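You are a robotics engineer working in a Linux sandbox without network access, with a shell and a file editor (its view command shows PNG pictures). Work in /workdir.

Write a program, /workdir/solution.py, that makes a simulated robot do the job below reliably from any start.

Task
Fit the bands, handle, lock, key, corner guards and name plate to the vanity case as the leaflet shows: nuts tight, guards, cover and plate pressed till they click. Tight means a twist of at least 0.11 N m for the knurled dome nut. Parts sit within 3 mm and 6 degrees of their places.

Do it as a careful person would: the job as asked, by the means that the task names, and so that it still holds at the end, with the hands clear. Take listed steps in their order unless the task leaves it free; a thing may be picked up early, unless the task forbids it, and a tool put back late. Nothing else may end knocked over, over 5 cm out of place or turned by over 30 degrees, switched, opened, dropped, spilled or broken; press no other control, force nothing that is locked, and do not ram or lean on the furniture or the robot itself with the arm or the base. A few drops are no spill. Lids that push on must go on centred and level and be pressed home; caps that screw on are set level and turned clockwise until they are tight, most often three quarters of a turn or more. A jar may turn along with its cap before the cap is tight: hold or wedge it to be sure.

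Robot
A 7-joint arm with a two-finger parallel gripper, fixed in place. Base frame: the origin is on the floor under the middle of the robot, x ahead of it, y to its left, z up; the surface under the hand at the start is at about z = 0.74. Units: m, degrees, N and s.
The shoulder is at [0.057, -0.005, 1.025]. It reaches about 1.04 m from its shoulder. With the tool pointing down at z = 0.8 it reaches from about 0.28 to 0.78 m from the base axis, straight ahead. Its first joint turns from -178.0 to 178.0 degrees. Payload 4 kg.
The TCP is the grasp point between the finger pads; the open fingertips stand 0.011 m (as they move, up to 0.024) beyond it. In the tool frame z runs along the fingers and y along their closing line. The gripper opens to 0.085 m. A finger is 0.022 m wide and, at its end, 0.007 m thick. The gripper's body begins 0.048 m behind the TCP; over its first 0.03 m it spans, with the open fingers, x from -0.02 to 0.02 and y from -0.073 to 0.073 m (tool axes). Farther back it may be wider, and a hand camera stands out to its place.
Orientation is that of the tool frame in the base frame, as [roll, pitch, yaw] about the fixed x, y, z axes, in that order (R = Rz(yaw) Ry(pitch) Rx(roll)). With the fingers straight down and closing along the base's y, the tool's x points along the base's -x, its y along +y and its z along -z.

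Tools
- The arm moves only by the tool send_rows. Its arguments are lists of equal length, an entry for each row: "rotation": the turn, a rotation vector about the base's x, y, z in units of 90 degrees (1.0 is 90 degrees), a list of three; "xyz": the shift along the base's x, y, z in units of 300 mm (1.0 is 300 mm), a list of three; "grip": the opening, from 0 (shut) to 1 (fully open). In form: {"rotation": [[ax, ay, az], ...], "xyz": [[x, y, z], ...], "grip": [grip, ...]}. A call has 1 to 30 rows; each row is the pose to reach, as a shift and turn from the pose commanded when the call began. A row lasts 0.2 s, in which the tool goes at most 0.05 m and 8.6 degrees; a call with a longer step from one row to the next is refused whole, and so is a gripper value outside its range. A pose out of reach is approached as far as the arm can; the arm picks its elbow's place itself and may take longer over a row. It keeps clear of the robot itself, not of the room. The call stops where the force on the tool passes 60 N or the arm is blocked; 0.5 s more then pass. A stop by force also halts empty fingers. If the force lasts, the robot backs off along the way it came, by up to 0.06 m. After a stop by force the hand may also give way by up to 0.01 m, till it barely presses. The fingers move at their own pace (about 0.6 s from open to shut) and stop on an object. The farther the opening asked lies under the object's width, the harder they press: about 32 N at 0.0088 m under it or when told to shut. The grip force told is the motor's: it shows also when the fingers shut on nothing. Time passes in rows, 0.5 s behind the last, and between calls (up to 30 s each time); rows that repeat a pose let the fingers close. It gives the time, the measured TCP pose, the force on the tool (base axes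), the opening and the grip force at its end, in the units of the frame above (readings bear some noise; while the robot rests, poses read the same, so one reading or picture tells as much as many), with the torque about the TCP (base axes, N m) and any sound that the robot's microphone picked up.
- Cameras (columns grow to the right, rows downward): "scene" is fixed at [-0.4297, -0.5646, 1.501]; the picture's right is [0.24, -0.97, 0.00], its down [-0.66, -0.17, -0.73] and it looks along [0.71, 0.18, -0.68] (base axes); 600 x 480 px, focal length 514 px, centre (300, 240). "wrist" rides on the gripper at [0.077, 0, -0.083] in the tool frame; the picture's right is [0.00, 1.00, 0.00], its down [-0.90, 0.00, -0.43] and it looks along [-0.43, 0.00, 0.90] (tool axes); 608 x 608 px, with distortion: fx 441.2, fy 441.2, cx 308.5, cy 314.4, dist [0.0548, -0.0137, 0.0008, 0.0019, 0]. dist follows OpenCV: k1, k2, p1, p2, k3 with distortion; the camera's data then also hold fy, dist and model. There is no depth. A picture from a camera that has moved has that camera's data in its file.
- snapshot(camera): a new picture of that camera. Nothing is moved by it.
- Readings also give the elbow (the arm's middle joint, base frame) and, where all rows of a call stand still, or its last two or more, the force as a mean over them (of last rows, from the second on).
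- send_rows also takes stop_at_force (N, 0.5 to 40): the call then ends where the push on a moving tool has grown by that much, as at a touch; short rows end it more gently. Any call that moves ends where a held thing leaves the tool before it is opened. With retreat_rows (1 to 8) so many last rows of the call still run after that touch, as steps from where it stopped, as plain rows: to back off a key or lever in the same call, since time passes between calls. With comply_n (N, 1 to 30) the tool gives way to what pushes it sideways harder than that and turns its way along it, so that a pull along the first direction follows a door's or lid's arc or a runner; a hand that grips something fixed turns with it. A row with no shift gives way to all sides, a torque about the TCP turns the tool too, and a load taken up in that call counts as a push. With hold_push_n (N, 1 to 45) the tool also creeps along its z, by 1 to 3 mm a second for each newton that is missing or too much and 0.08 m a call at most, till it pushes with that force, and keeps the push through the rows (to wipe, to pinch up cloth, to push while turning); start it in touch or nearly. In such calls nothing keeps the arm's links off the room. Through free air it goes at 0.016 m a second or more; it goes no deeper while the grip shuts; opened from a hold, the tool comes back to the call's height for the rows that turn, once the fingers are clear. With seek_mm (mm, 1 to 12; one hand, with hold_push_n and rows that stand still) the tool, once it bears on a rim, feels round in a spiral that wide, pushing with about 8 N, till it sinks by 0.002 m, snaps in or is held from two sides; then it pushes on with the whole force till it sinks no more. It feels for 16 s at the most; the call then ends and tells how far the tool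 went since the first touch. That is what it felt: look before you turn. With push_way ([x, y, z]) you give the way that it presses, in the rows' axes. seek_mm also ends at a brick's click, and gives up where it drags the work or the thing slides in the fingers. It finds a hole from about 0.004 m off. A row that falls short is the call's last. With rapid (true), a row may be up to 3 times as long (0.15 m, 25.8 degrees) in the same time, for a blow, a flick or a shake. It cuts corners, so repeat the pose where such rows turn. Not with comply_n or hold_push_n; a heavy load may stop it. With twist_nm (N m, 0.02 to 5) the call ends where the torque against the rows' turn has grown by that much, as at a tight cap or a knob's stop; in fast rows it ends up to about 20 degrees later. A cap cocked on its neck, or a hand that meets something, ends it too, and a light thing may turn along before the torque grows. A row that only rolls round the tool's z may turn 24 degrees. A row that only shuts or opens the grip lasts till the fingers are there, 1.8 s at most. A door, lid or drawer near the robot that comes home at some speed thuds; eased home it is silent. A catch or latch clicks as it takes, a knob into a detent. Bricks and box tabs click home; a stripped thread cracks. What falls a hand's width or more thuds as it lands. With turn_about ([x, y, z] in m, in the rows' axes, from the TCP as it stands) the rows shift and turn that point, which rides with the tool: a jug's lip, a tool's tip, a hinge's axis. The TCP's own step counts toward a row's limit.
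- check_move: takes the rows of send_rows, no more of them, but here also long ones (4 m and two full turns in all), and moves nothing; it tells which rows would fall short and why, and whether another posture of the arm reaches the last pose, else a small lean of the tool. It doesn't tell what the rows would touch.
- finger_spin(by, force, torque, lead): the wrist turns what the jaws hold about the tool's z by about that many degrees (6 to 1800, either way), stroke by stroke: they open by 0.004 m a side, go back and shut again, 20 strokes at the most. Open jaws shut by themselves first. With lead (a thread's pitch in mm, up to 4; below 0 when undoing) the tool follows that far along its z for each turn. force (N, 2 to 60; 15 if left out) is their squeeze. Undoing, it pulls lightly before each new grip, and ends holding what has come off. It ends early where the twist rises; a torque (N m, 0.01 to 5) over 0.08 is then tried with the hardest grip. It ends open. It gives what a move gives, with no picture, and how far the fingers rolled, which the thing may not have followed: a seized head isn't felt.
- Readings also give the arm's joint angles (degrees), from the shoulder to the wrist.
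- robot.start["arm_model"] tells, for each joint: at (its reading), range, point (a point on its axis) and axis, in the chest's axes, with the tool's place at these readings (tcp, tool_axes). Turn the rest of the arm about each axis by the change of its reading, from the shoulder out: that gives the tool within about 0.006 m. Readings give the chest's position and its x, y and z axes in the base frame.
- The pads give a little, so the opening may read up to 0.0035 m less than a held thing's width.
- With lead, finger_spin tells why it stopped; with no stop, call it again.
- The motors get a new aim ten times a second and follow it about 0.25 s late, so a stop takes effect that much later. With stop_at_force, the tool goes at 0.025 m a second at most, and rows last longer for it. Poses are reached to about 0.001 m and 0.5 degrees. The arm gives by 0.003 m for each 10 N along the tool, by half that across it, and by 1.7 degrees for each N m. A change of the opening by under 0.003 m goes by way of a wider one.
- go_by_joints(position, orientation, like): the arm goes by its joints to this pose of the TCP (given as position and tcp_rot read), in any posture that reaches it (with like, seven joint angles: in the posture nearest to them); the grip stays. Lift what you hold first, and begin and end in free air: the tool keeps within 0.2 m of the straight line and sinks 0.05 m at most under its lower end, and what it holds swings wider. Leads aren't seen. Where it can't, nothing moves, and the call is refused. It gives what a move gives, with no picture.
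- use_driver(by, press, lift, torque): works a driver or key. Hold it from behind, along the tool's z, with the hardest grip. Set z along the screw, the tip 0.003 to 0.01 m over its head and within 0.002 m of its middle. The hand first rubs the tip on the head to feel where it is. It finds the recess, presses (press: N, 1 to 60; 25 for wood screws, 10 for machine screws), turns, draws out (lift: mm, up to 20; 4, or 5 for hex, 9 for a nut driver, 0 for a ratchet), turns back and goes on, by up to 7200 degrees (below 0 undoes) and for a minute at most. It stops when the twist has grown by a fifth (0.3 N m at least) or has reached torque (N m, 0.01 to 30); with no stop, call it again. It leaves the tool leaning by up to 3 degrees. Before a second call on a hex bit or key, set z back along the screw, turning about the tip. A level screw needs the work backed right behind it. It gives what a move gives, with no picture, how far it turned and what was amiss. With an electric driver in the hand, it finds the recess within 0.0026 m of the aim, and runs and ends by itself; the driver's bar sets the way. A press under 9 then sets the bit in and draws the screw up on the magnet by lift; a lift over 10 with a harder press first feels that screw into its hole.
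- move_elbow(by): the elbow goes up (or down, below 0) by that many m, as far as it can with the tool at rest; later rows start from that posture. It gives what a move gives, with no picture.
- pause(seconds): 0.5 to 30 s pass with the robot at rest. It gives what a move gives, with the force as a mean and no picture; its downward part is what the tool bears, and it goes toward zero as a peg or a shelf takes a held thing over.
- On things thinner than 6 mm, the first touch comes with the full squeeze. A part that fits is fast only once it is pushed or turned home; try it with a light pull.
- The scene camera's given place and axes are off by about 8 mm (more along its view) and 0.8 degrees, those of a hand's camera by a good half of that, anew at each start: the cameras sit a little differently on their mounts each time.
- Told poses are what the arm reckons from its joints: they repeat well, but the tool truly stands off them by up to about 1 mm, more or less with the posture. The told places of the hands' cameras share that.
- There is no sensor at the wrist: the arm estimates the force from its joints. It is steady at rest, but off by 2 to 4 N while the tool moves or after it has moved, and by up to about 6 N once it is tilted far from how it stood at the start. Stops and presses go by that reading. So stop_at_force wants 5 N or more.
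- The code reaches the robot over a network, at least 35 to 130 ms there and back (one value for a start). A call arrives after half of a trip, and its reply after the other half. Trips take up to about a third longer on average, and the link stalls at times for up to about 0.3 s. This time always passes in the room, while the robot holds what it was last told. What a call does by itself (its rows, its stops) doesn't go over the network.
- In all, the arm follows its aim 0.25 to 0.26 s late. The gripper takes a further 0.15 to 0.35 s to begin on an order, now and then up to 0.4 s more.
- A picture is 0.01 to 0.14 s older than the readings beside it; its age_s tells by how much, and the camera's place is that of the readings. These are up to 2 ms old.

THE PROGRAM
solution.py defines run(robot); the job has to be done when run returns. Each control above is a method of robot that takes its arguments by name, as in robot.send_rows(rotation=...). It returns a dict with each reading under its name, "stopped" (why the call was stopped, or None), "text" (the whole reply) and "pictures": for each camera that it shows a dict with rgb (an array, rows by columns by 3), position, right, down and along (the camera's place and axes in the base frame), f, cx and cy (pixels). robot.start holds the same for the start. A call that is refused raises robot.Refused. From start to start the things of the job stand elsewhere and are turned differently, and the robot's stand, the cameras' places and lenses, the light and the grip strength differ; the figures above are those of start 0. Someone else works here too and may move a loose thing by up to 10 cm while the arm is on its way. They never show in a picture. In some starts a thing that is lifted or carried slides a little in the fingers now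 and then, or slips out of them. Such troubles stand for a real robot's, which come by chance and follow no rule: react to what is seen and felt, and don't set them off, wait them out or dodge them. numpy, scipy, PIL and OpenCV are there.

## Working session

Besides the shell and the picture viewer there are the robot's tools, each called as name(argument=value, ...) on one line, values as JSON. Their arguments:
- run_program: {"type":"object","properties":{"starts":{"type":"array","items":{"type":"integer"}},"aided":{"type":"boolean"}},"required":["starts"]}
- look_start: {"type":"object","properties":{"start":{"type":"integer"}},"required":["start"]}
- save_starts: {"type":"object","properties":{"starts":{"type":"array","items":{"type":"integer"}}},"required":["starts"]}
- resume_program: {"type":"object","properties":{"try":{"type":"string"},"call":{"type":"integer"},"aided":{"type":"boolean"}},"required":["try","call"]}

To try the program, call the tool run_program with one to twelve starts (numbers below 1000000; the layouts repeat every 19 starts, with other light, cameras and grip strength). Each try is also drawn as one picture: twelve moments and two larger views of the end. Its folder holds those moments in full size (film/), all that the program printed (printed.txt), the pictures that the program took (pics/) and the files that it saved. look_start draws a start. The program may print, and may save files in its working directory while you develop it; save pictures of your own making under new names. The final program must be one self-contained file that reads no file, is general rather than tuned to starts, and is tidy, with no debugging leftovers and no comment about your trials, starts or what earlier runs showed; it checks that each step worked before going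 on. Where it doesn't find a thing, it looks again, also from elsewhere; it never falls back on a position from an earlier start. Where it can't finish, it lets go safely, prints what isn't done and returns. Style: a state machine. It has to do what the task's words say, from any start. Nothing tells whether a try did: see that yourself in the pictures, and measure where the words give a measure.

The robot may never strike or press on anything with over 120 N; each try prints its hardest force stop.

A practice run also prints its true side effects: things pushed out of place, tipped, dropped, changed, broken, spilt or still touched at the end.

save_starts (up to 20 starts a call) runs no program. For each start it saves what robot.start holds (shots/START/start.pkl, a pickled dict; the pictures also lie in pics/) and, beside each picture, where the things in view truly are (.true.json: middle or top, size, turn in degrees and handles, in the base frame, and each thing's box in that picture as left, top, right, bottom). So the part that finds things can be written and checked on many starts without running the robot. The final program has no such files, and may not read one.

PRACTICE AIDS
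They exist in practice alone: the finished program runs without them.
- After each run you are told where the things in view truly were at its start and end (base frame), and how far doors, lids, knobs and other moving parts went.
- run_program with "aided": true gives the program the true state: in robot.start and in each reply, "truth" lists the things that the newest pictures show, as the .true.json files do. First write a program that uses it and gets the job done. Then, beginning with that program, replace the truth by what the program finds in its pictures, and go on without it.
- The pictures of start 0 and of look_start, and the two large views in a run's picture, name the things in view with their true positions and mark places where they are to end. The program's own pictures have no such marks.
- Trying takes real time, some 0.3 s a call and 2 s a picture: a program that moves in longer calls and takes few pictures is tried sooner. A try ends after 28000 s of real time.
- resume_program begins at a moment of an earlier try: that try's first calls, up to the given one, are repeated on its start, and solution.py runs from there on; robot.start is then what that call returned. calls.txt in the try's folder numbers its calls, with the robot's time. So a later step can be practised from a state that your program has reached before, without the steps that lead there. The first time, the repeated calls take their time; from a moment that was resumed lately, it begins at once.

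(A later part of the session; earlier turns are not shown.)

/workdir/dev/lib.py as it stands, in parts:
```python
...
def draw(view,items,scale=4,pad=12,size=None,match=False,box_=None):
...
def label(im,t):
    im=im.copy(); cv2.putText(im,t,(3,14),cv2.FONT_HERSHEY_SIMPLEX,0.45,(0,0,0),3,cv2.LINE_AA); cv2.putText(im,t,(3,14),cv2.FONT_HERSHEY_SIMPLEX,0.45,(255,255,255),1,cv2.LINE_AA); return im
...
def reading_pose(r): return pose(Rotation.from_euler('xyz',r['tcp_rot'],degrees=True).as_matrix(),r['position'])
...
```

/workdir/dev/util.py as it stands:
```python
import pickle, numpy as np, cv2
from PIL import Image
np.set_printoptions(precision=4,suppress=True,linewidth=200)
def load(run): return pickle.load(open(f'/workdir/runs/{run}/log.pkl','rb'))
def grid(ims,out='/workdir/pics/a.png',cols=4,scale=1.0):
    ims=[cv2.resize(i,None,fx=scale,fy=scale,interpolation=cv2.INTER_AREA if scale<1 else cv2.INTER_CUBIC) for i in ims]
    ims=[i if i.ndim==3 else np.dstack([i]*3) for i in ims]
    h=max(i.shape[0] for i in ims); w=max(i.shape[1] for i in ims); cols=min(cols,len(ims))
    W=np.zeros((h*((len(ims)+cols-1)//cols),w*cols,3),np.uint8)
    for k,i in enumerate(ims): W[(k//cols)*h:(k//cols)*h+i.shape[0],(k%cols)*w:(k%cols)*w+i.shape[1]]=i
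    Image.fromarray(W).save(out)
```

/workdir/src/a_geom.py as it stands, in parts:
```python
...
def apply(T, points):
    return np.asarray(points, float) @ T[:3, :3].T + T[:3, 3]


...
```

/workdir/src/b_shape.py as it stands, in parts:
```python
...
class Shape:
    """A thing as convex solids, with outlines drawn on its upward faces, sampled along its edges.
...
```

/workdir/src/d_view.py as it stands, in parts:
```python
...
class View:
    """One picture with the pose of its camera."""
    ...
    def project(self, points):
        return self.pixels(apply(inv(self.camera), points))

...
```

```bash
cd /workdir && cat dev/arm0.py dev/t2.py dev/t4.py dev/t5.py dev/t6.py; cat solution.py
```

```text
SHOULDER = np.array([0.06, 0.0, 1.025])
UPPER_ARM, FOREARM, HAND_LENGTH = 0.4208, 0.3143, 0.3095
def joints_for(T, swivel=0.0):
    wrist = T[:3, 3] - HAND_LENGTH * T[:3, 2] - SHOULDER
    d = np.linalg.norm(wrist)
    if not 0.26 < d < 0.724:
        return None
    n = wrist / d
    over = unit(UP - n * n[2])
    side = np.cross(n, over)
    along = (UPPER_ARM ** 2 - FOREARM ** 2 + d * d) / (2 * d)
    s = np.radians(swivel)
    elbow = n * along + np.sqrt(UPPER_ARM ** 2 - along ** 2) * (np.cos(s) * over + np.sin(s) * side)
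    q1, q2 = heading(elbow), lean(unit(elbow))
    if elbow[:2] @ wrist[:2] < 0:
        q1, q2 = wrap(q1 + 180), -q2
    A = turn("z", q1) @ turn("y", q2)
    fore = A[:3, :3].T @ unit(wrist - elbow)
    q3, q4 = -heading(fore), lean(fore)
    A = A @ turn("z", -q3) @ turn("y", q4)
    hand = A[:3, :3].T @ T[:3, 2]
    q5, q6 = -heading(hand), lean(hand)
    if abs(q5) > 120:
        q5, q6 = wrap(q5 + 180), -q6
    A = A @ turn("z", -q5) @ turn("y", q6)
    q7 = wrap(180 - heading(A[:3, :3].T @ T[:3, 0]))
    return np.array([q1, q2, q3, q4, q5, q6, q7])
def reading_pose(r): return pose(Rotation.from_euler('xyz',r['tcp_rot'],degrees=True).as_matrix(),r['position'])
def cam_pose(p): return pose(Rotation.from_matrix(np.c_[p['right'],p['down'],p['along']]).as_matrix(),p['position'])
def downward(h): return turn('z',h)@turn('x',180)
def cam_look(target,dist,head,tilt=0):
    "camera pose: picture-up towards heading head; tilt>0: camera displaced towards head, looking back"
    return shift(*target)@turn('z',head)@turn('y',tilt)@shift(z=dist)@turn('z',-90)@turn('x',180)
class Arm:
    def __init__(s,robot):
        s.r=robot; s.last=robot.start; s.T=reading_pose(s.last); s.g=1.0
        s.mount=inv(s.T)@cam_pose(robot.start['pictures']['wrist']); s.log=[]
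    def jump(s,T):
        q=joints_for(T)
        if q is None or abs(q[6])>172: print('no ik'); return False
        t=s.last['time']
        try: s.last=s.r.go_by_joints(position=list(T[:3,3]),orientation=list(Rotation.from_matrix(T[:3,:3]).as_euler('xyz',degrees=True)),like=list(q))
        except s.r.Refused as e: print('refused',e); return False
        s.T=T; d,a=gap(T,reading_pose(s.last))
        print('jump dt %.1f err %.2f %.2f'%(s.last['time']-t,d*1000,a),np.round(q),np.round(np.array(s.last['joint angles'])-q,1),s.last['stopped']); return True
    def line(s,T,g=None,step=0.04,hold=0,**kw):
        g=s.g if g is None else g; d,a=gap(s.T,T); n=int(max(1,np.ceil(d/step),np.ceil(a/8)))
        P=[between(s.T,T,(k+1)/n) for k in range(n)]+[T]*hold
        s.last=s.r.send_rows(rotation=[list(rotvec(p@inv(s.T))/(np.pi/2)) for p in P],xyz=[list((p[:3,3]-s.T[:3,3])/0.3) for p in P],grip=[g]*len(P),**kw)
        s.T=T; s.g=g
        if s.last['stopped'] or 'commanded pose' in s.last['text']: s.T=reading_pose(s.last)
        return s.last
    def snap(s,tag):
        r=s.r.snapshot(camera='wrist'); p=dict(r['pictures']['wrist'])
        s.log.append(dict(tag=tag,pic=p,truth=r.get('truth'),last={k:v for k,v in s.last.items() if k not in('pictures','truth')}))
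from lib import *
from scipy.optimize import least_squares
def mk(sx=144,sy=79,dx=137,dy=72,dr=4,px=46,py=19,pc=55,pz=1,ox=38,oy=26,ix=32,iy=20,oc=-60,oz=8,tx=70,ty=29,tr=2.5,tz=25,L=300,W=170,e=2):
    return Shape([lathe([(tr,0),(tr,tz)],a*tx,b*ty,12) for a in(1,-1) for b in (1,-1)]+[np.vstack([slab(L,W,-80,-e),slab(L-.6*e,W-.6*e,-80,-.3*e),slab(L-2*e,W-2*e,-80,0)])]*0,
      marks=[ring(dr,.2,a*dx,b*dy) for a in(1,-1) for b in (1,-1)]+[frame(px,py,pz,0,pc),frame(ox,oy,oz,0,oc),frame(ix,iy,oz,0,oc)],seams=[frame(2*sx,2*sy,0)],mute=[slab(ox,oy,0,oz,0,oc)],spacing=2)
import inspect
def defaults(f): return {k:v.default for k,v in inspect.signature(f).parameters.items()}
def handeye(views,Ts,prior=True):
    Cs=[inv(v.camera)@T for v,T in zip(views,Ts)]; T0=Ts[0]; T0=shift(*T0[:3,3])@turn('z',heading(T0[:3,0]))
    def res(x,raw=False):
        X=nudge(x[:6]); T=T0@nudge(np.r_[x[6:9],0,0,x[9]]); E=[inv(T)@v.told@X@C for v,C in zip(views,Cs)]
        R=np.array([np.r_[e[:3,3]*1000,np.degrees(rotvec(e))] for e in E])
        return (R,X,T) if raw else np.r_[(R/[.3,.3,.3,.1,.1,.05]).ravel(),x[:6]/leeway(5,8,.5,.5)]
    s=least_squares(res,np.zeros(10),x_scale=1e-3); return (*res(s.x,True),s.x,np.sqrt(np.diag(np.linalg.inv(s.jac.T@s.jac))))
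if __name__=='__main__':
  sh=mk(); obs=[]; sets=[]
  for st in (0,1,3,6):
    L=load(f'006_start{st}'); c=L[0]['truth'][0]; T=shift(*c['centre'][:2],0.822)@turn('z',c['yaw'])
    views=[View(l['pic']) for l in L if l['tag']=='case']; sets.append(views)
    for v in views:
        g=search(sh,v,[T],0.02,5)[0]; f=fit(sh,[v],g.pose,leeway(10,10,2,2),(8,8,5,3,2)); obs.append([[v],f.pose])
  par,out=tune(mk,defaults(mk),obs,[k for k in defaults(mk) if k not in('sx','L','W','e')],rounds=5)
  for views in sets:
    R,X,T,x,sd=handeye(views,[T for v,T in out if v in views]); print(R.round(2)); print(ps(T),x[:3]*1000,np.degrees(x[3:6]),sd[:3]*1000,np.degrees(sd[3:6]))
  grid([draw(v,[(mk(**par),T)],size=800) for v,T in out[1:3]],cols=2)
from lib import *
cal=pickle.load(open('dev/cal006.pkl','rb'))
def mkf(w=85,t=7.6,hx=11,l=37.5,c=2.0,cz=2.0):
    S=[]
    for s in (1,-1):
        S.append(np.vstack([box(-hx,hx,s*w/2,s*(w/2+t),-l,-cz),box(-hx+c,hx-c,s*w/2,s*(w/2+t),-l,0)]))
    return Shape(S,mute=[box(-7,7,s*(w/2+t),s*(w/2+t+6),-45,-5) for s in (1,-1)]+[box(-19,19,s*(w/2+2),s*(w/2+25),-90,-40) for s in (1,-1)],spacing=1,creases=1)
ims=[]; Ms=[]
for st in (0,1,3,6):
    L=load(f'006_start{st}'); M=Rotation.from_matrix([(inv(reading_pose(l['last']))@cam_pose(l['pic']))[:3,:3] for l in L[1:]]).mean().as_matrix(); print(M[:,2],M[:,0])
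    for l in L[-5:]:
        v=View(l['pic']); v.camera=pose(M,[.077,0,-.083])@cal[st]; w=l['last']['gripper_width']*1000
        tip=11+np.sqrt(57.15**2-(w/2-5.5)**2)-43.55
        f=fit(mkf(w),[v],shift(z=tip*MM),leeway(3,3,.01,.01),(12,8,5,3,2))
        print(st,w,'%.1f'%tip,ps(f.pose),'%.2f'%f.score,end=' ')
        par,out=tune(mkf,{**defaults(mkf),'w':w},[[[v],f.pose]],['w','t','l','c','cz'] ,sig=leeway(.01,.01,.01,.01),psig=leeway(3,3,.01,.01))
        if st==0 and w>30: ims.append(draw(v,[(mkf(w),f.pose)],size=800,box_=(480,470,130)))
grid(ims,cols=2,scale=.8)
from lib import *
cal=pickle.load(open('dev/cal006.pkl','rb'))
MOUNT=shift(.077,0,-.083)@turn('y',-25.47)@turn('z',90)
def mkview(l,X):
    v=View(l['pic']); tool=pose((v.told@inv(MOUNT))[:3,:3],l['pos'] if 'pos' in l else l['last']['position']); v.camera=tool@MOUNT@X; v.tool=tool
    cv2.fillPoly(v.open,[np.array([[0,460],[90,375],[150,375],[155,460],[85,608],[0,608]]),np.array([[608,460],[500,375],[435,375],[430,460],[500,608],[608,608]])],0)
    return v
L=load('005_start6')
V=lambda *i:[mkview(L[k],cal[6]) for k in i]
def mkg(a=28,t=3,tz=3,h=19,h2=9,b=14,k=14,r=8,z1=10,r2=6.8,z2=12.8,r3=3.9,z3=14.5,z4=15):
    wall=np.array([[x,y,z] for x in(0,t) for y,z in((t,0),(-a,0),(-a,-h2),(-b,-h),(t,-h))])
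    return Shape([box(-a,t,-a,t,0,tz),wall,wall[:,[1,0,2]],lathe([(r,tz),(r,z1),(r2,z2),(r3,z3),(.5,z4)],-k,-k)],spacing=1)
def show(sh,out,size=400,cols=4,f='/workdir/pics/a.png'): grid([draw(v,[(sh,T)],size=size) for v,T in out],f,cols=cols)
if __name__=='__main__':
    sh=mkg(); obs=[]
    for vs,c in ((V(9,10,11,6,17),[0.05,-0.588,0.758]),(V(12,13,14),[0.017,-0.451,0.752])):
        G=[shift(*c)@turn('z',a)@turn('y',-42)@turn('z',-45)@shift(*-sh.middle) for a in range(0,360,10)]
        fs=[fit(sh,vs,g.pose,leeway(5,5,15,15),(12,8,8,5,3,2)) for v in vs[:3] for g in search(sh,v,G,0.01,5)]
        f=max(fs,key=lambda f:f.score); print(['%.2f'%f.score for f in fs]); obs.append([vs,f.pose])
    par,out=tune(mkg,defaults(mkg),obs,['a','h','h2','b','k','r','z1','z2','z3','z4'],rounds=8,reach=5)
    print(ps(out[0][1]),ps(out[-1][1]))
    show(mkg(**par),out)
from t5 import *
import sys
def mkg(a=27.6,t=3,tz=3,h=18,h2=10,b=17.8,k=14.5,r=9.3,z1=10.5,r1=7.8,r2=6.5,z2=13.8,r3=3.9,z3=15.3,z4=16,c=19):
    wall=np.array([[x,y,z] for x in(0,t) for y,z in((t,0),(-a,0),(-a,-h2),(-b,-h),(t,-h))])
    top=np.array([[x,y,z] for z in (0,tz) for x,y in((t,t),(-a,t),(-a,-c),(-c,-a),(t,-a))])
    return Shape([top,wall,wall[:,[1,0,2]],lathe([(r,tz),(r,z1),(r2,z2),(r3,z3),(.5,z4)],-k,-k)],spacing=1)
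def mknut(r=8.8,h=10,r2=6.6,z2=13.2,r3=3.8,z3=15,z4=15.6): return Shape([lathe([(r,0),(r,h),(r2,z2),(r3,z3),(.5,z4)])],spacing=1)
def mkbar(L=30,W=18,h=10,l=20,w=12,H=21,sl=9.5,sw=3.6): return Shape([slab(L,W,0,h),slab(l,w,h,H)],marks=[frame(sl,sw,H)],spacing=1,creases=1)
def mkcov(L=43,W=31,H=13,l=21,w=13): return Shape([slab(L,W,0,H)],marks=[frame(l,w,H)],spacing=1)
def mkpl(L=50,W=24,H=6.5,l=42,w=16): return Shape([slab(L,W,0,H)],marks=[frame(l,w,H)],spacing=1)
def mkbr(L=78,W=20,h=4,l=20,w=14,H=12,r=3.2,p=28,e=1.5): return Shape([slab(W,L,0,h),np.vstack([slab(w,l,h,H-e),slab(w-2*e,l-2*e,h,H)])],marks=[ring(r,h,0,s*p) for s in(1,-1)],spacing=1)
def mksad(L=78,W=22,h=4,n=20,H=8,r=3.2,p=28): return Shape([box(-W/2,W/2,s*n/2,s*L/2,0,H) for s in(1,-1)]+[slab(W,n,0,h)],marks=[ring(r,H,0,s*p) for s in(1,-1)],spacing=1)
def mkband(L=170,W=28,H=4,r=3.2,p=28,sw=23): return Shape([slab(W,L,0,H)],marks=[ring(r,H,0,s*p) for s in(1,-1)],seams=[np.array([[s*sw/2,-80,H],[s*sw/2,80,H]]) for s in(1,-1)],spacing=1)
def mkhan(L=90,W=18,h=4,l0=45,lip=84,H=9,R=7,x0=50,z0=4,x1=40,z1=22,x2=27,z2=34,x3=14,z3=40,z4=42):
    path=np.array([(x0,z0),(x1,z1),(x2,z2),(x3,z3),(0,z4),(-x3,z3),(-x2,z2),(-x1,z1),(-x0,z0)]); tg=unit(np.gradient(path,axis=0)); c=ring(R,0,sides=16)
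    hoops=[np.c_[p[0]+c[:,0]*t[1],c[:,1],p[1]-c[:,0]*t[0]] for p,t in zip(path,tg)]
    return Shape([box(s*l0,s*L,-W/2,W/2,0,h) for s in(1,-1)]+[box(s*lip,s*L,-W/2,W/2,h,H) for s in(1,-1)]+[np.vstack(p) for p in zip(hoops,hoops[1:])],spacing=1.5,creases=.3)
def mkkey(t=2.4,b=8,hb=18,W=22,z1=24,z2=32,H=36,w2=15):
    head=np.array([[s*x,y,z] for s in(1,-1) for y in(-t/2,t/2) for x,z in((b/2,hb),(W/2,z1),(W/2,z2),(w2/2,H))])
    return Shape([head,slab(b,t,0,hb)],spacing=1,creases=1)
def mkstand(L=26,w=6,g=3.4,h=14): return Shape([box(-L/2,L/2,s*g/2,s*(g/2+w),0,h) for s in(1,-1)],spacing=1,creases=1)
def P(x,y,z,a): return shift(x,y,z)@turn('z',a)
jobs=dict(
 guard=(mkg,[(V(9,10,11,6,17),P(.0517,-.5747,.7696,0)),(V(12,13,14),P(.0094,-.4573,.7652,0))],'a h h2 b k r z1 z2 z3 c'),
 nut=(mknut,[(V(18,19,20,15,11,9),P(.046,-.719,.74,0))],'r h z2 z3'),
 barrel=(mkbar,[(V(0,1,2,3,4,5),P(.26,-.474,.749,-99))],None),
 cover=(mkcov,[(V(15,16,17,9,10,11,19,8),P(-.012,-.58,.74,0))],None),
 plate=(mkpl,[(V(3,4,5,1,2),P(.234,-.551,.758,-135))],None),
 bridge=(mkbr,[(V(43,44,45,39),P(.791,-.018,.74,161))],'L W h l w H r p'),
 saddle=(mksad,[(V(40,41,42,43,44,45),P(.689,-.123,.758,-135)),(V(40,41,42,43,44,45,39),P(.728,-.084,.758,-135))],None),
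 band=(mkband,[(V(37,38,39,33),P(.631,.012,.758,-135)),(V(37,38,39,33,32,31,40),P(.589,-.03,.758,-135))],None),
 handle=(mkhan,[(V(31,32,33,34,35,36,29),P(.524,-.092,.758,-45))],'L W h l0 lip H R x0 z1 z2 z3 z4'),
 key=(mkkey,[(V(6,7,8,9,10,11),P(.105,-.586,.749,-135))],'t b hb W z1 z2 w2'),
 stand=(mkstand,[(V(6,7,8,9,10,11),P(.105,-.586,.749,-135))],None))
if __name__=='__main__':
  ims=[]
  for k in sys.argv[1:] or jobs:
    mk,ob,free=jobs[k]; sh=mk(); obs=[]; print(k,end=': ')
    for vs,T in ob:
        if k=='guard': G=[T@turn('z',a)@turn('y',-45)@turn('z',-45) for a in range(0,360,10)]
        elif k=='cover': G=[T@turn('z',a) for a in range(0,180,10)]
        else: G=None
        if G: f=max((fit(sh,vs,g.pose,leeway(5,5,15,15),(12,8,8,5,3,2)) for v in vs[:3] for g in search(sh,v,G,0.03,5)),key=lambda f:f.score)
        else: f=fit(sh,vs,T,leeway(1,.5,1,1),(5,3,2))
        print('%.2f'%f.score,end=' '); obs.append([vs,f.pose])
    par,out=tune(mk,defaults(mk),obs,free and free.split(),rounds=8,reach=5,sig=leeway(.3,.3,.05,.05),psig=leeway(2,2,2,2))
    print('    ',ps(out[0][1]),ps(out[-1][1]))
    ims+=[draw(v,[(mk(**par),T)],size=380) for v,T in (out[1],out[3])]
  grid(ims,cols=5)
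import itertools
from dataclasses import dataclass, field

import cv2
import numpy as np
from scipy.spatial import ConvexHull
from scipy.spatial.transform import Rotation

MM = 1e-3
UP = np.array([0.0, 0.0, 1.0])


# ---------------------------------------------------------------- poses (4 x 4 matrices)

def unit(v):
    v = np.asarray(v, float)
    return v / np.maximum(np.linalg.norm(v, axis=-1, keepdims=True), 1e-12)


def pose(rotation=None, position=(0, 0, 0)):
    T = np.eye(4)
    if rotation is not None:
        T[:3, :3] = rotation
    T[:3, 3] = position
    return T


def shift(x=0.0, y=0.0, z=0.0):
    return pose(None, (x, y, z))


def turn(axis, degrees):
    i, j = {"x": (1, 2), "y": (2, 0), "z": (0, 1)}[axis]
    c, s = np.cos(np.radians(degrees)), np.sin(np.radians(degrees))
    T = np.eye(4)
    T[i, i], T[i, j], T[j, i], T[j, j] = c, -s, s, c
    return T


def inv(T):
    return pose(T[:3, :3].T, -T[:3, :3].T @ T[:3, 3])


def apply(T, points):
    return np.asarray(points, float) @ T[:3, :3].T + T[:3, 3]


def moved(T, by):
    return pose(T[:3, :3], T[:3, 3] + by)


def nudge(step):
    """The pose of a small step: three shifts (m) and a rotation vector (rad)."""
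    return pose(Rotation.from_rotvec(step[3:]).as_matrix(), step[:3])


def rotvec(T):
    return Rotation.from_matrix(T[:3, :3]).as_rotvec()


def gap(A, B):
    """Distance (m) and angle (degrees) between two poses."""
    cos = (np.sum(A[:3, :3] * B[:3, :3]) - 1) / 2
    return np.linalg.norm(A[:3, 3] - B[:3, 3]), np.degrees(np.arccos(np.clip(cos, -1, 1)))


def between(A, B, share):
    partial = Rotation.from_rotvec(share * rotvec(B @ inv(A))).as_matrix()
    return pose(partial @ A[:3, :3], A[:3, 3] + share * (B[:3, 3] - A[:3, 3]))


def heading(v):
    return np.degrees(np.arctan2(v[1], v[0]))


def lean(v):
    """Angle of a unit vector from the vertical."""
    return np.degrees(np.arccos(np.clip(v[2], -1, 1)))


def wrap(degrees, period=360.0):
    return (degrees + period / 2) % period - period / 2


SHOULDER = np.array([0.06, 0.0, 1.025])
UPPER_ARM, FOREARM, HAND_LENGTH = 0.4208, 0.3143, 0.3095
def joints_for(T, swivel=0.0):
    wrist = T[:3, 3] - HAND_LENGTH * T[:3, 2] - SHOULDER
    d = np.linalg.norm(wrist)
    if not 0.26 < d < 0.724:
        return None
    n = wrist / d
    over = unit(UP - n * n[2])
    side = np.cross(n, over)
    along = (UPPER_ARM ** 2 - FOREARM ** 2 + d * d) / (2 * d)
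    s = np.radians(swivel)
    elbow = n * along + np.sqrt(UPPER_ARM ** 2 - along ** 2) * (np.cos(s) * over + np.sin(s) * side)
    q1, q2 = heading(elbow), lean(unit(elbow))
    if elbow[:2] @ wrist[:2] < 0:
        q1, q2 = wrap(q1 + 180), -q2
    A = turn("z", q1) @ turn("y", q2)
    fore = A[:3, :3].T @ unit(wrist - elbow)
    q3, q4 = -heading(fore), lean(fore)
    A = A @ turn("z", -q3) @ turn("y", q4)
    hand = A[:3, :3].T @ T[:3, 2]
    q5, q6 = -heading(hand), lean(hand)
    if abs(q5) > 120:
        q5, q6 = wrap(q5 + 180), -q6
    A = A @ turn("z", -q5) @ turn("y", q6)
    q7 = wrap(180 - heading(A[:3, :3].T @ T[:3, 0]))
    return np.array([q1, q2, q3, q4, q5, q6, q7])
def reading_pose(r): return pose(Rotation.from_euler('xyz',r['tcp_rot'],degrees=True).as_matrix(),r['position'])
def cam_pose(p): return pose(Rotation.from_matrix(np.c_[p['right'],p['down'],p['along']]).as_matrix(),p['position'])
def downward(h): return turn('z',h)@turn('x',180)
def cam_look(target,dist,head,tilt=0):
    "camera pose: picture-up towards heading head; tilt>0: camera displaced towards head, looking back"
    return shift(*target)@turn('z',head)@turn('y',tilt)@shift(z=dist)@turn('z',-90)@turn('x',180)
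class Arm:
    def __init__(s,robot):
        s.r=robot; s.last=robot.start; s.T=reading_pose(s.last); s.g=1.0
        s.mount=inv(s.T)@cam_pose(robot.start['pictures']['wrist']); s.log=[]
    def jump(s,T):
        q=joints_for(T)
        if q is None or abs(q[6])>172: print('no ik'); return False
        t=s.last['time']
        try: s.last=s.r.go_by_joints(position=list(T[:3,3]),orientation=list(Rotation.from_matrix(T[:3,:3]).as_euler('xyz',degrees=True)),like=list(q))
        except s.r.Refused as e: print('refused',e); return False
        s.T=T; d,a=gap(T,reading_pose(s.last))
        print('jump dt %.1f err %.2f %.2f'%(s.last['time']-t,d*1000,a),np.round(q),np.round(np.array(s.last['joint angles'])-q,1),s.last['stopped']); return True
    def line(s,T,g=None,step=0.04,hold=0,**kw):
        g=s.g if g is None else g; d,a=gap(s.T,T); n=int(max(1,np.ceil(d/step),np.ceil(a/8)))
        P=[between(s.T,T,(k+1)/n) for k in range(n)]+[T]*hold
        s.last=s.r.send_rows(rotation=[list(rotvec(p@inv(s.T))/(np.pi/2)) for p in P],xyz=[list((p[:3,3]-s.T[:3,3])/0.3) for p in P],grip=[g]*len(P),**kw)
        s.T=T; s.g=g
        if s.last['stopped'] or 'commanded pose' in s.last['text']: s.T=reading_pose(s.last)
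        return s.last
    def snap(s,tag):
        r=s.r.snapshot(camera='wrist'); p=dict(r['pictures']['wrist'])
        s.log.append(dict(tag=tag,pic=p,truth=r.get('truth'),last={k:v for k,v in s.last.items() if k not in('pictures','truth')}))
import pickle
np.set_printoptions(precision=4,suppress=True,linewidth=200)
def run(robot):
    a=Arm(robot); c=robot.start['truth'][0]; C=np.array(c['centre']); C[2]=0.823; a0=heading(C-SHOULDER)
    a.log.append(dict(tag='scene',pic=robot.start['pictures']['scene'],truth=robot.start['truth']))
    a.line(moved(a.T,[0,0,1.12-a.T[2,3]]))
    for r,azs in ((0.40,(60,20,-20,-60)),(0.70,(-65,-39,-13,13,39,65))):
        for az in azs:
            az+=a0; t=SHOULDER+r*turn('z',az)[:3,0]; t[2]=0.74
            if a.jump(cam_look(t,0.44,az)@inv(a.mount)): a.snap('survey')
    print(a.last['text'])
    for dist,h,tilt in ((0.33,0,0),(0.27,-150,25),(0.25,-75,8),(0.25,0,32),(0.25,75,8),(0.27,150,25),(0.22,0,0)):
        if a.jump(cam_look(C,dist,a0+h,tilt)@turn('x',-8)@inv(a.mount)): a.snap('case')
    a.line(a.T,hold=3); a.snap('still')
    for w in (40,28,16,0):
        a.line(a.T,g=w/85); print(w,a.last['gripper_width']); a.snap('fingers')
    pickle.dump(a.log,open('log.pkl','wb'))
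```

View /workdir/start0/pics/000_scene.png

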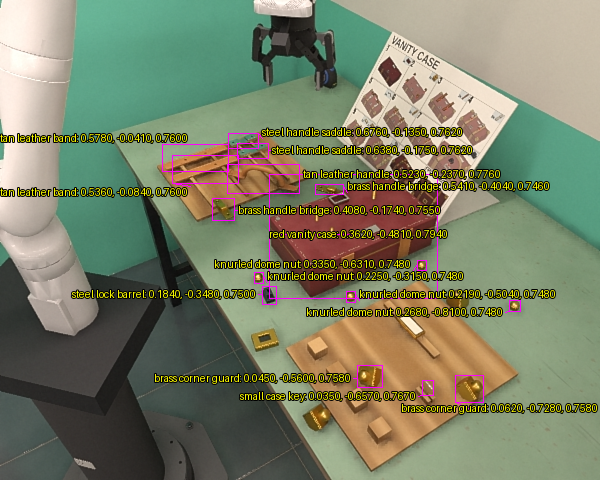

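```bash
cd /workdir && ls pics runs runs/003* runs/004* | head -80; cat shots/0/pics/*scene*.true.json | head -c 3000; cat dev/t7.py dev/mont.py
```

```text
pics:
a.png
b.png
m0.png
m12.png
m18.png
m6.png

runs:
002_start6
003_start6
004_start6
005_start6
006_start0
006_start1
006_start3
006_start6

runs/003_start6:
calls.txt
film
film.png
pics
printed.txt
solution.py

runs/004_start6:
calls.txt
film
film.png
log.pkl
pics
printed.txt
solution.py
{"time_s": 0.0, "things": [{"name": "red vanity case", "centre": [0.362, -0.481, 0.794], "size": [0.3, 0.17, 0.108], "yaw": 133.0, "tilt": 0, "foot_top_z": [0.74, 0.847], "box": [269, 174, 437, 298]}, {"name": "tan leather band", "centre": [0.578, -0.041, 0.76], "size": [0.028, 0.17, 0.004], "yaw": -134.0, "tilt": 0, "foot_top_z": [0.758, 0.762], "box": [162, 144, 228, 171]}, {"name": "tan leather band", "centre": [0.536, -0.084, 0.76], "size": [0.028, 0.17, 0.004], "yaw": -134.0, "tilt": 0, "foot_top_z": [0.758, 0.762], "box": [172, 155, 238, 183]}, {"name": "tan leather handle", "centre": [0.523, -0.237, 0.776], "size": [0.18, 0.018, 0.051], "yaw": -94.0, "tilt": 6, "foot_top_z": [0.744, 0.809], "box": [227, 164, 299, 193]}, {"name": "brass handle bridge", "centre": [0.408, -0.174, 0.755], "size": [0.02, 0.078, 0.012], "yaw": 136.0, "tilt": 0, "foot_top_z": [0.749, 0.761], "box": [212, 198, 234, 220]}, {"name": "brass handle bridge", "centre": [0.541, -0.404, 0.746], "size": [0.02, 0.078, 0.012], "yaw": -10.0, "tilt": 0, "foot_top_z": [0.74, 0.752], "box": [315, 184, 343, 194]}, {"name": "steel lock barrel", "centre": [0.184, -0.348, 0.75], "size": [0.03, 0.018, 0.021], "yaw": 37.0, "tilt": 0, "foot_top_z": [0.74, 0.761], "box": [262, 286, 276, 304]}, {"name": "small case key", "centre": [0.035, -0.657, 0.767], "size": [0.022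, 0.002, 0.036], "yaw": -135.0, "tilt": 2, "foot_top_z": [0.749, 0.785], "box": [422, 380, 433, 395]}, {"name": "steel handle saddle", "centre": [0.638, -0.175, 0.762], "size": [0.022, 0.078, 0.008], "yaw": -134.0, "tilt": 0, "foot_top_z": [0.758, 0.766], "box": [237, 143, 268, 158]}, {"name": "steel handle saddle", "centre": [0.676, -0.135, 0.762], "size": [0.022, 0.078, 0.008], "yaw": -134.0, "tilt": 0, "foot_top_z": [0.758, 0.766], "box": [228, 133, 258, 148]}, {"name": "brass corner guard", "centre": [0.062, -0.728, 0.758], "size": [0.031, 0.031, 0.034], "yaw": 48.0, "tilt": 42, "foot_top_z": [0.731, 0.785], "box": [455, 375, 483, 402]}, {"name": "brass corner guard", "centre": [0.045, -0.56, 0.758], "size": [0.031, 0.031, 0.034], "yaw": -107.0, "tilt": 42, "foot_top_z": [0.731, 0.785], "box": [357, 365, 382, 387]}, {"name": "knurled dome nut", "centre": [0.225, -0.315, 0.748], "size": [0.018, 0.018, 0.016], "yaw": -155.0, "tilt": 0, "foot_top_z": [0.74, 0.755], "box": [254, 272, 263, 283]}, {"name": "knurled dome nut", "centre": [0.335, -0.631, 0.748], "size": [0.018, 0.018, 0.016], "yaw": -154.0, "tilt": 0, "foot_top_z": [0.74, 0.755], "box": [417, 260, 426, 270]}, {"name": "knurled dome nut", "centre": [0.268, -0.81, 0.748], "size": [0.018, 0.018, 0.016], "yaw": -62.0, "tilt": 0, "foot_top_z": [0.74, 0.755], "box": [509, 300, 520, 311]}, {"name": "knurled dome nut", "centre": [0.219, -0.504, 0.748], "size": [0.018, 0.018, 0.016], "yaw": 176.0, "tilt": 0, "foot_top_z": [0.74, 0.755], "box": [346, 291, 355, 302]}]}from t5 import *
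def rect(v,T,xr,yr,res):
    xs=np.arange(xr[0],xr[1]+1e-9,res); ys=np.arange(yr[1],yr[0]-1e-9,-res); X,Y=np.meshgrid(xs,ys)
    uv=v.project(apply(T,np.stack([X,Y,0*X],-1))).astype(np.float32)
    im=cv2.remap(v.rgb,uv[...,0],uv[...,1],cv2.INTER_CUBIC)
    for x in np.arange(np.ceil(xr[0]*20)/20,xr[1],.05):
        for y in np.arange(np.ceil(yr[0]*20)/20,yr[1],.05):
            p=(int(round((x-xr[0])/res)),int(round((yr[1]-y)/res))); cv2.drawMarker(im,p,(0,0,255) if abs(x)+abs(y)>.01 else (255,0,0),cv2.MARKER_CROSS,7)
    return im
def best(views,p): return min(views,key=lambda v:np.linalg.norm(v.project(p)-(304,230)))
if __name__=='__main__':
    L=load('006_start1'); vs=[mkview(l,cal[1]) for l in L if l['tag']=='survey']
    T1=shift(.699,-.07,.758)@turn('z',-131); T2=shift(.07,-.621,.749)@turn('z',-135)
    grid([rect(best(vs,apply(T1,[.08,.05,0])),T1,(-.1,.3),(-.15,.25),.0005),rect(best(vs,apply(T2,[-.05,0,0])),T2,(-.25,.15),(-.2,.2),.0005)],cols=2)
    import json
    for st in range(19):
        t=json.load(open(f'shots/{st}/pics/000_scene.true.json'))['things']+json.load(open(f'shots/{st}/pics/000_wrist.true.json'))['things']
        b=[o for o in t if 'band' in o['name']]; T=shift(*b[0]['centre'])@turn('z',b[0]['yaw'])
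        k=[o for o in t if 'key' in o['name']]; p=[o for o in t if 'plate' in o['name']]
        if st<8: print(st,[(apply(inv(T),o['centre'])[:2]*1000).round() for o in t[:16] if 'band' in o['name'] or 'saddle' in o['name']], k and p and (apply(inv(shift(*k[0]['centre'])@turn('z',k[0]['yaw'])),p[0]['centre'])*1000).round())
        print('   ',st,sorted(set((o['name'].split()[-1],o['tilt']) for o in t if o['tilt'] not in(0,42) and 'key' not in o['name'])), 'far',sorted(set((o['name'].split()[-1],round(float(np.hypot(o['centre'][0]-.06,o['centre'][1])),2)) for o in t if not .27<np.hypot(o['centre'][0]-.06,o['centre'][1])<.72)))
import sys
from PIL import Image
def mont(files,out,cols=3,scale=1.0,crop=None):
    ims=[Image.open(f).convert('RGB') for f in files]
    if crop: ims=[i.crop(crop) for i in ims]
    ims=[i.resize((int(i.width*scale),int(i.height*scale)),Image.LANCZOS) for i in ims]
    w=max(i.width for i in ims);h=max(i.height for i in ims)
    rows=(len(ims)+cols-1)//cols
    W=Image.new('RGB',(w*min(cols,len(ims)),h*rows))
    for k,i in enumerate(ims): W.paste(i,((k%cols)*w,(k//cols)*h))
    W.save(out)
if __name__=='__main__':
    out,cols,scale=sys.argv[1],int(sys.argv[2]),float(sys.argv[3]); fs=sys.argv[4:]; crop=None
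    if ',' in fs[0]: crop=tuple(map(int,fs[0].split(','))); fs=fs[1:]
    mont(fs,out,cols,scale,crop)
```

```bash
cd /workdir && ls runs/002_start6 runs/002_start6/pics runs/003_start6/pics runs/004_start6/pics | head -120 | tr '\n' ' '; ./py dev/mont.py pics/a.png 6 0.33 runs/003_start6/pics/*.png runs/004_start6/pics/*.png
```

```text
runs/002_start6: pics  runs/002_start6/pics: 000_scene.json 000_scene.png 000_wrist.json 000_wrist.png  runs/003_start6/pics: 000_scene.json 000_scene.png 000_wrist.json 000_wrist.png 002_wrist.json 002_wrist.png 005_wrist.json 005_wrist.png 007_wrist.json 007_wrist.png 009_wrist.json 009_wrist.png 012_wrist.json 012_wrist.png 014_wrist.json 014_wrist.png 016_wrist.json 016_wrist.png 018_wrist.json 018_wrist.png 021_wrist.json 021_wrist.png 023_wrist.json 023_wrist.png 025_wrist.json 025_wrist.png 027_wrist.json 027_wrist.png 029_wrist.json 029_wrist.png 032_wrist.json 032_wrist.png  runs/004_start6/pics: 000_scene.json 000_scene.png 000_wrist.json 000_wrist.png 005_wrist.json 005_wrist.png 010_wrist.json 010_wrist.png 015_wrist.json 015_wrist.png 020_wrist.json 020_wrist.png 024_wrist.json 024_wrist.png 029_wrist.json 029_wrist.png 033_wrist.json 033_wrist.png 038_wrist.json 038_wrist.png 043_wrist.json 043_wrist.png 047_wrist.json 047_wrist.png 052_wrist.json 052_wrist.png 057_wrist.json 057_wrist.png 061_wrist.json 061_wrist.png 066_wrist.json 066_wrist.png 070_wrist.json 070_wrist.png 075_wrist.json 075_wrist.png 080_wrist.json 080_wrist.png 084_wrist.json 084_wrist.png 089_wrist.json 089_wrist.png 093_wrist.json 093_wrist.png 098_wrist.json 098_wrist.png 103_wrist.json 103_wrist.png 108_wrist.json 108_wrist.png 112_wrist.json 112_wrist.png 117_wrist.json 117_wrist.png 122_wrist.json 122_wrist.png 126_wrist.json 126_wrist.png 131_wrist.json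 131_wrist.png 136_wrist.json 136_wrist.png 140_wrist.json 140_wrist.png 145_wrist.json 145_wrist.png 150_wrist.json 150_wrist.png 154_wrist.json 154_wrist.png 159_wrist.json 159_wrist.png 164_wrist.json 164_wrist.png 168_wrist.json 168_wrist.png 
```

View /workdir/pics/a.png

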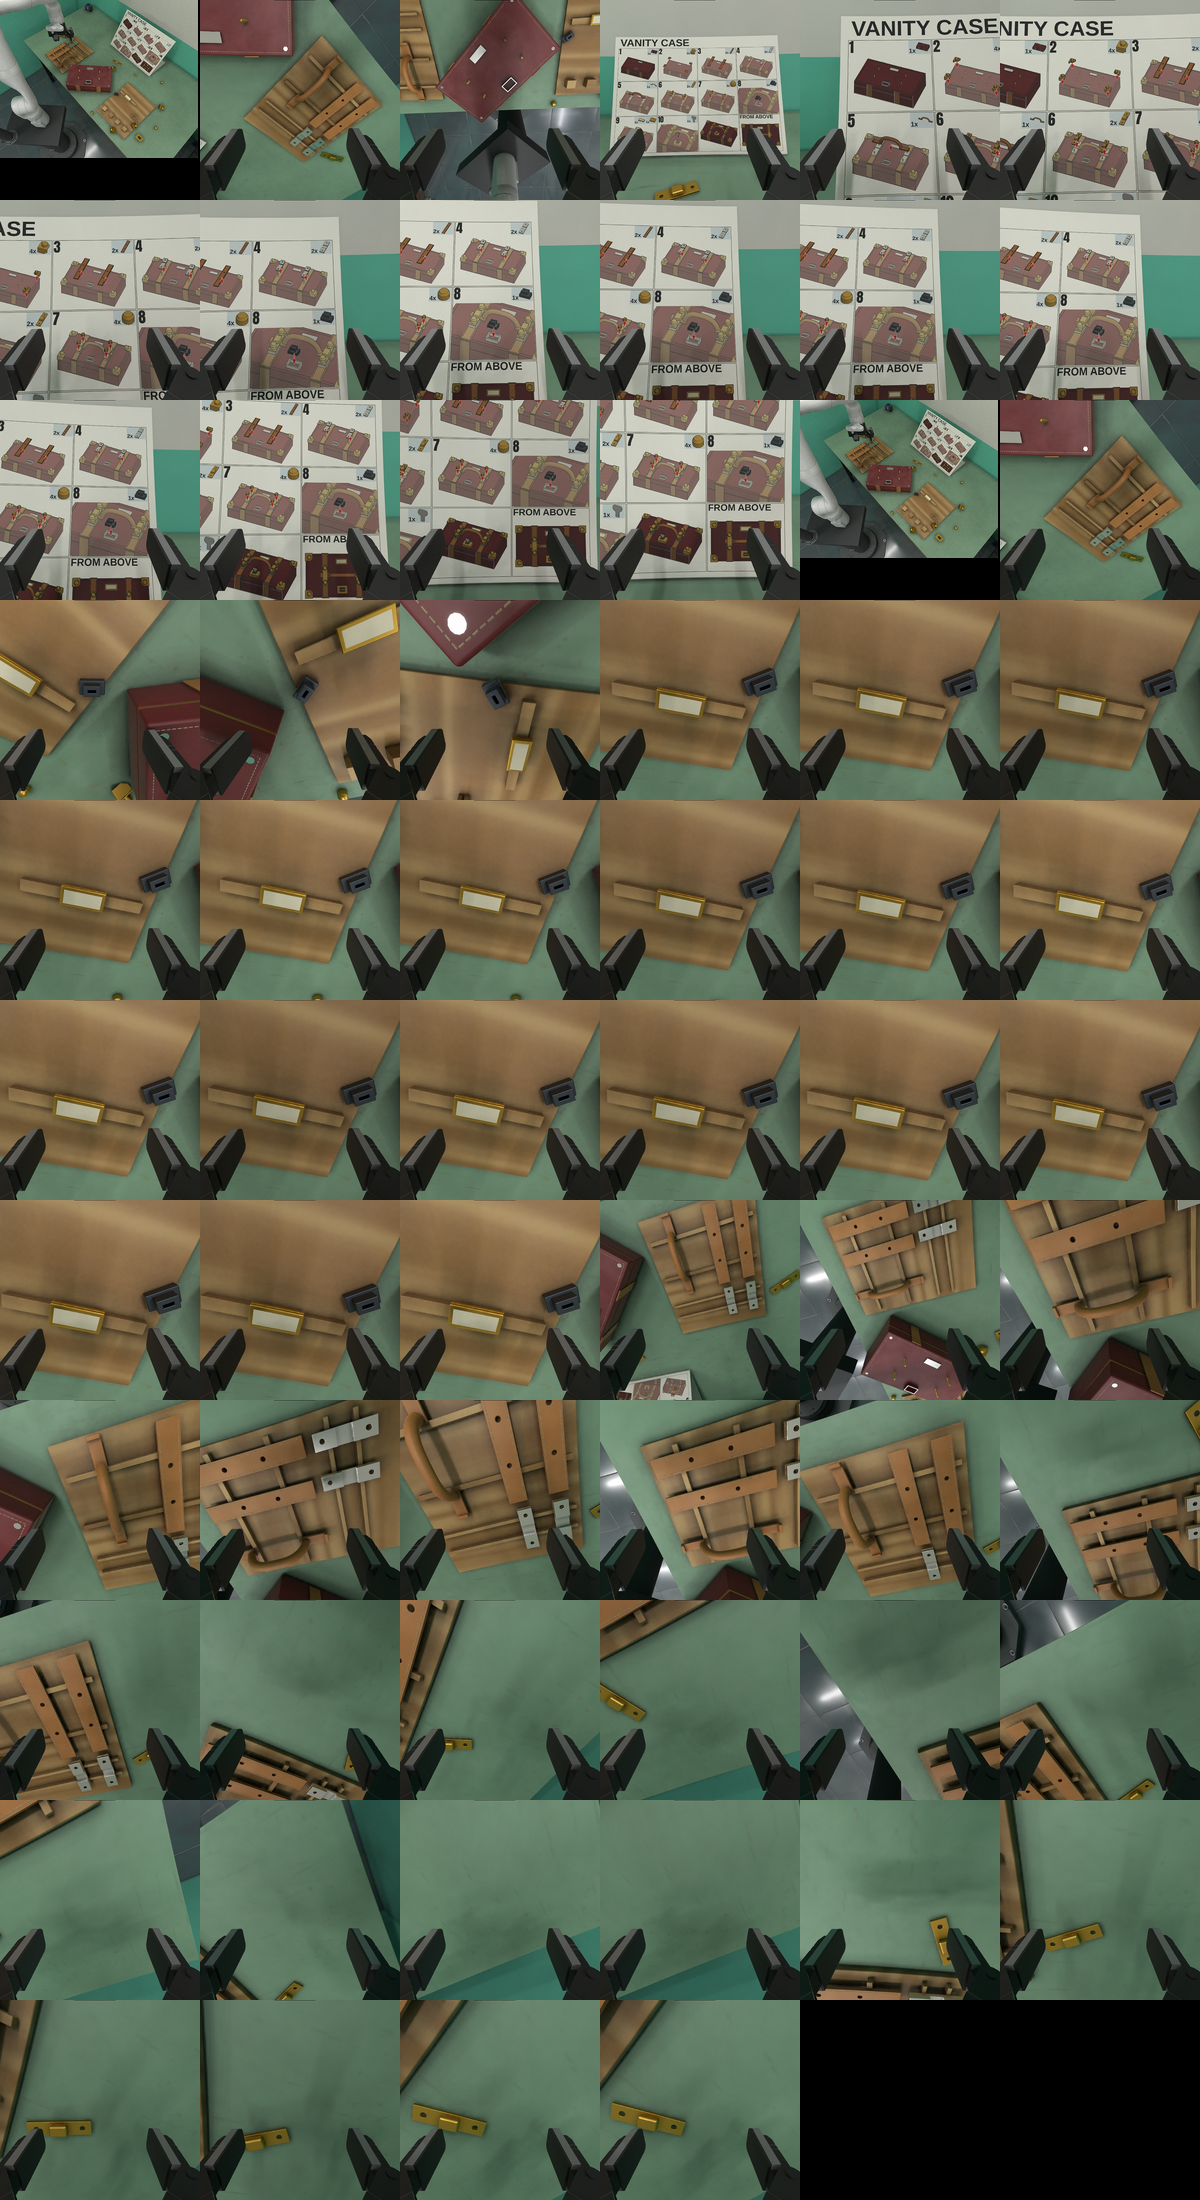

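```bash
cd /workdir && ./py dev/mont.py pics/a.png 1 2.2 100,300,608,540 runs/003_start6/pics/032_wrist.png
```

```text
(no output)
```

View /workdir/pics/a.png

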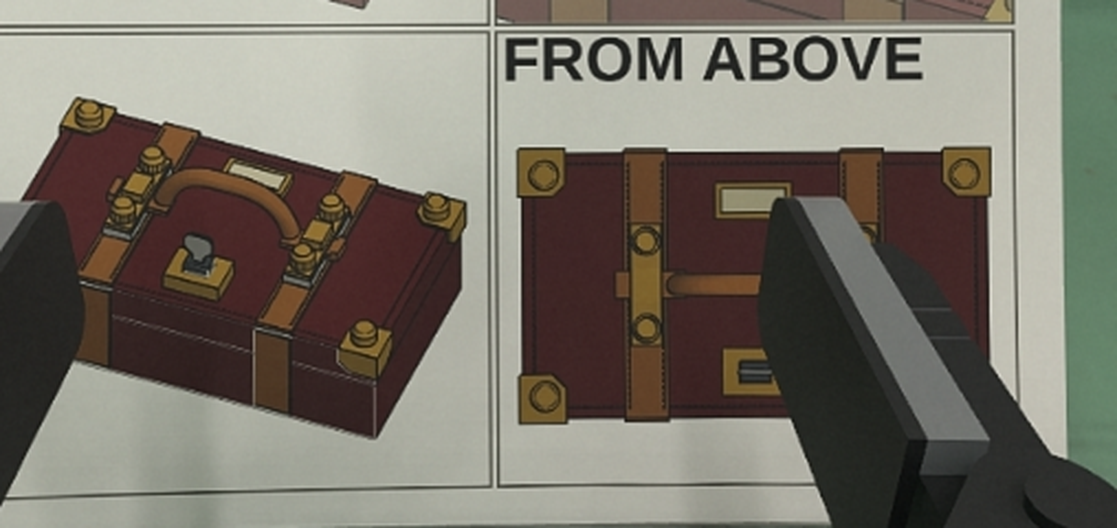

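```bash
cd /workdir && ls runs/005_start6/film | head -20 | tr '\n' ' '; python3 -c "
from PIL import Image
import glob
for f in sorted(glob.glob('runs/005_start6/film/*'))[-3:]: print(f,Image.open(f).size)"; ./py dev/mont.py pics/a.png 4 0.5 runs/005_start6/film/*.png
```

```text
00_0s.png 01_18s.png 02_41s.png 03_58s.png 04_77s.png 05_96s.png 06_123s.png 07_146s.png 08_174s.png 09_209s.png 10_259s.png 11_296s.png runs/005_start6/film/09_209s.png (640, 400)
runs/005_start6/film/10_259s.png (640, 400)
runs/005_start6/film/11_296s.png (640, 400)
```

```bash
cd /workdir && cat > dev/t8.py <<'E'
from lib import *
ims=[]
def hb(w):
    tip=11.4+np.sqrt(57.15**2-(w/2-5.5)**2)-43.55
    B=[(-20,20,-73,73,-78,-48),(-40,40,-45,45,-320,-75),(20,105,-45,45,-125,-68)]
    for s in(1,-1): B+=[(-11,11,s*w/2,s*(w/2+6.7),tip-38,tip),(-7,7,s*(w/2+6),s*(w/2+13),tip-45,tip-5),(-19,19,s*(w/2+2),s*(w/2+25),-50,tip-40)]
    return Shape([box(*b) for b in B],spacing=4,creases=1)
for st in range(19):
    s=pickle.load(open(f'shots/{st}/start.pkl','rb')); v=View(s['pictures']['scene']); T=reading_pose(s)
    p=v.project(apply(T,[0.03,0,-.08]))
    if 45<p[1] and 60<p[0]<540: ims.append(label(draw(v,[(hb(85),T)],size=400,box_=(*p,60)),str(st)))
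print(len(ims)); grid(ims[:8],cols=4)
E
./py dev/t8.py
```

```text
13
```

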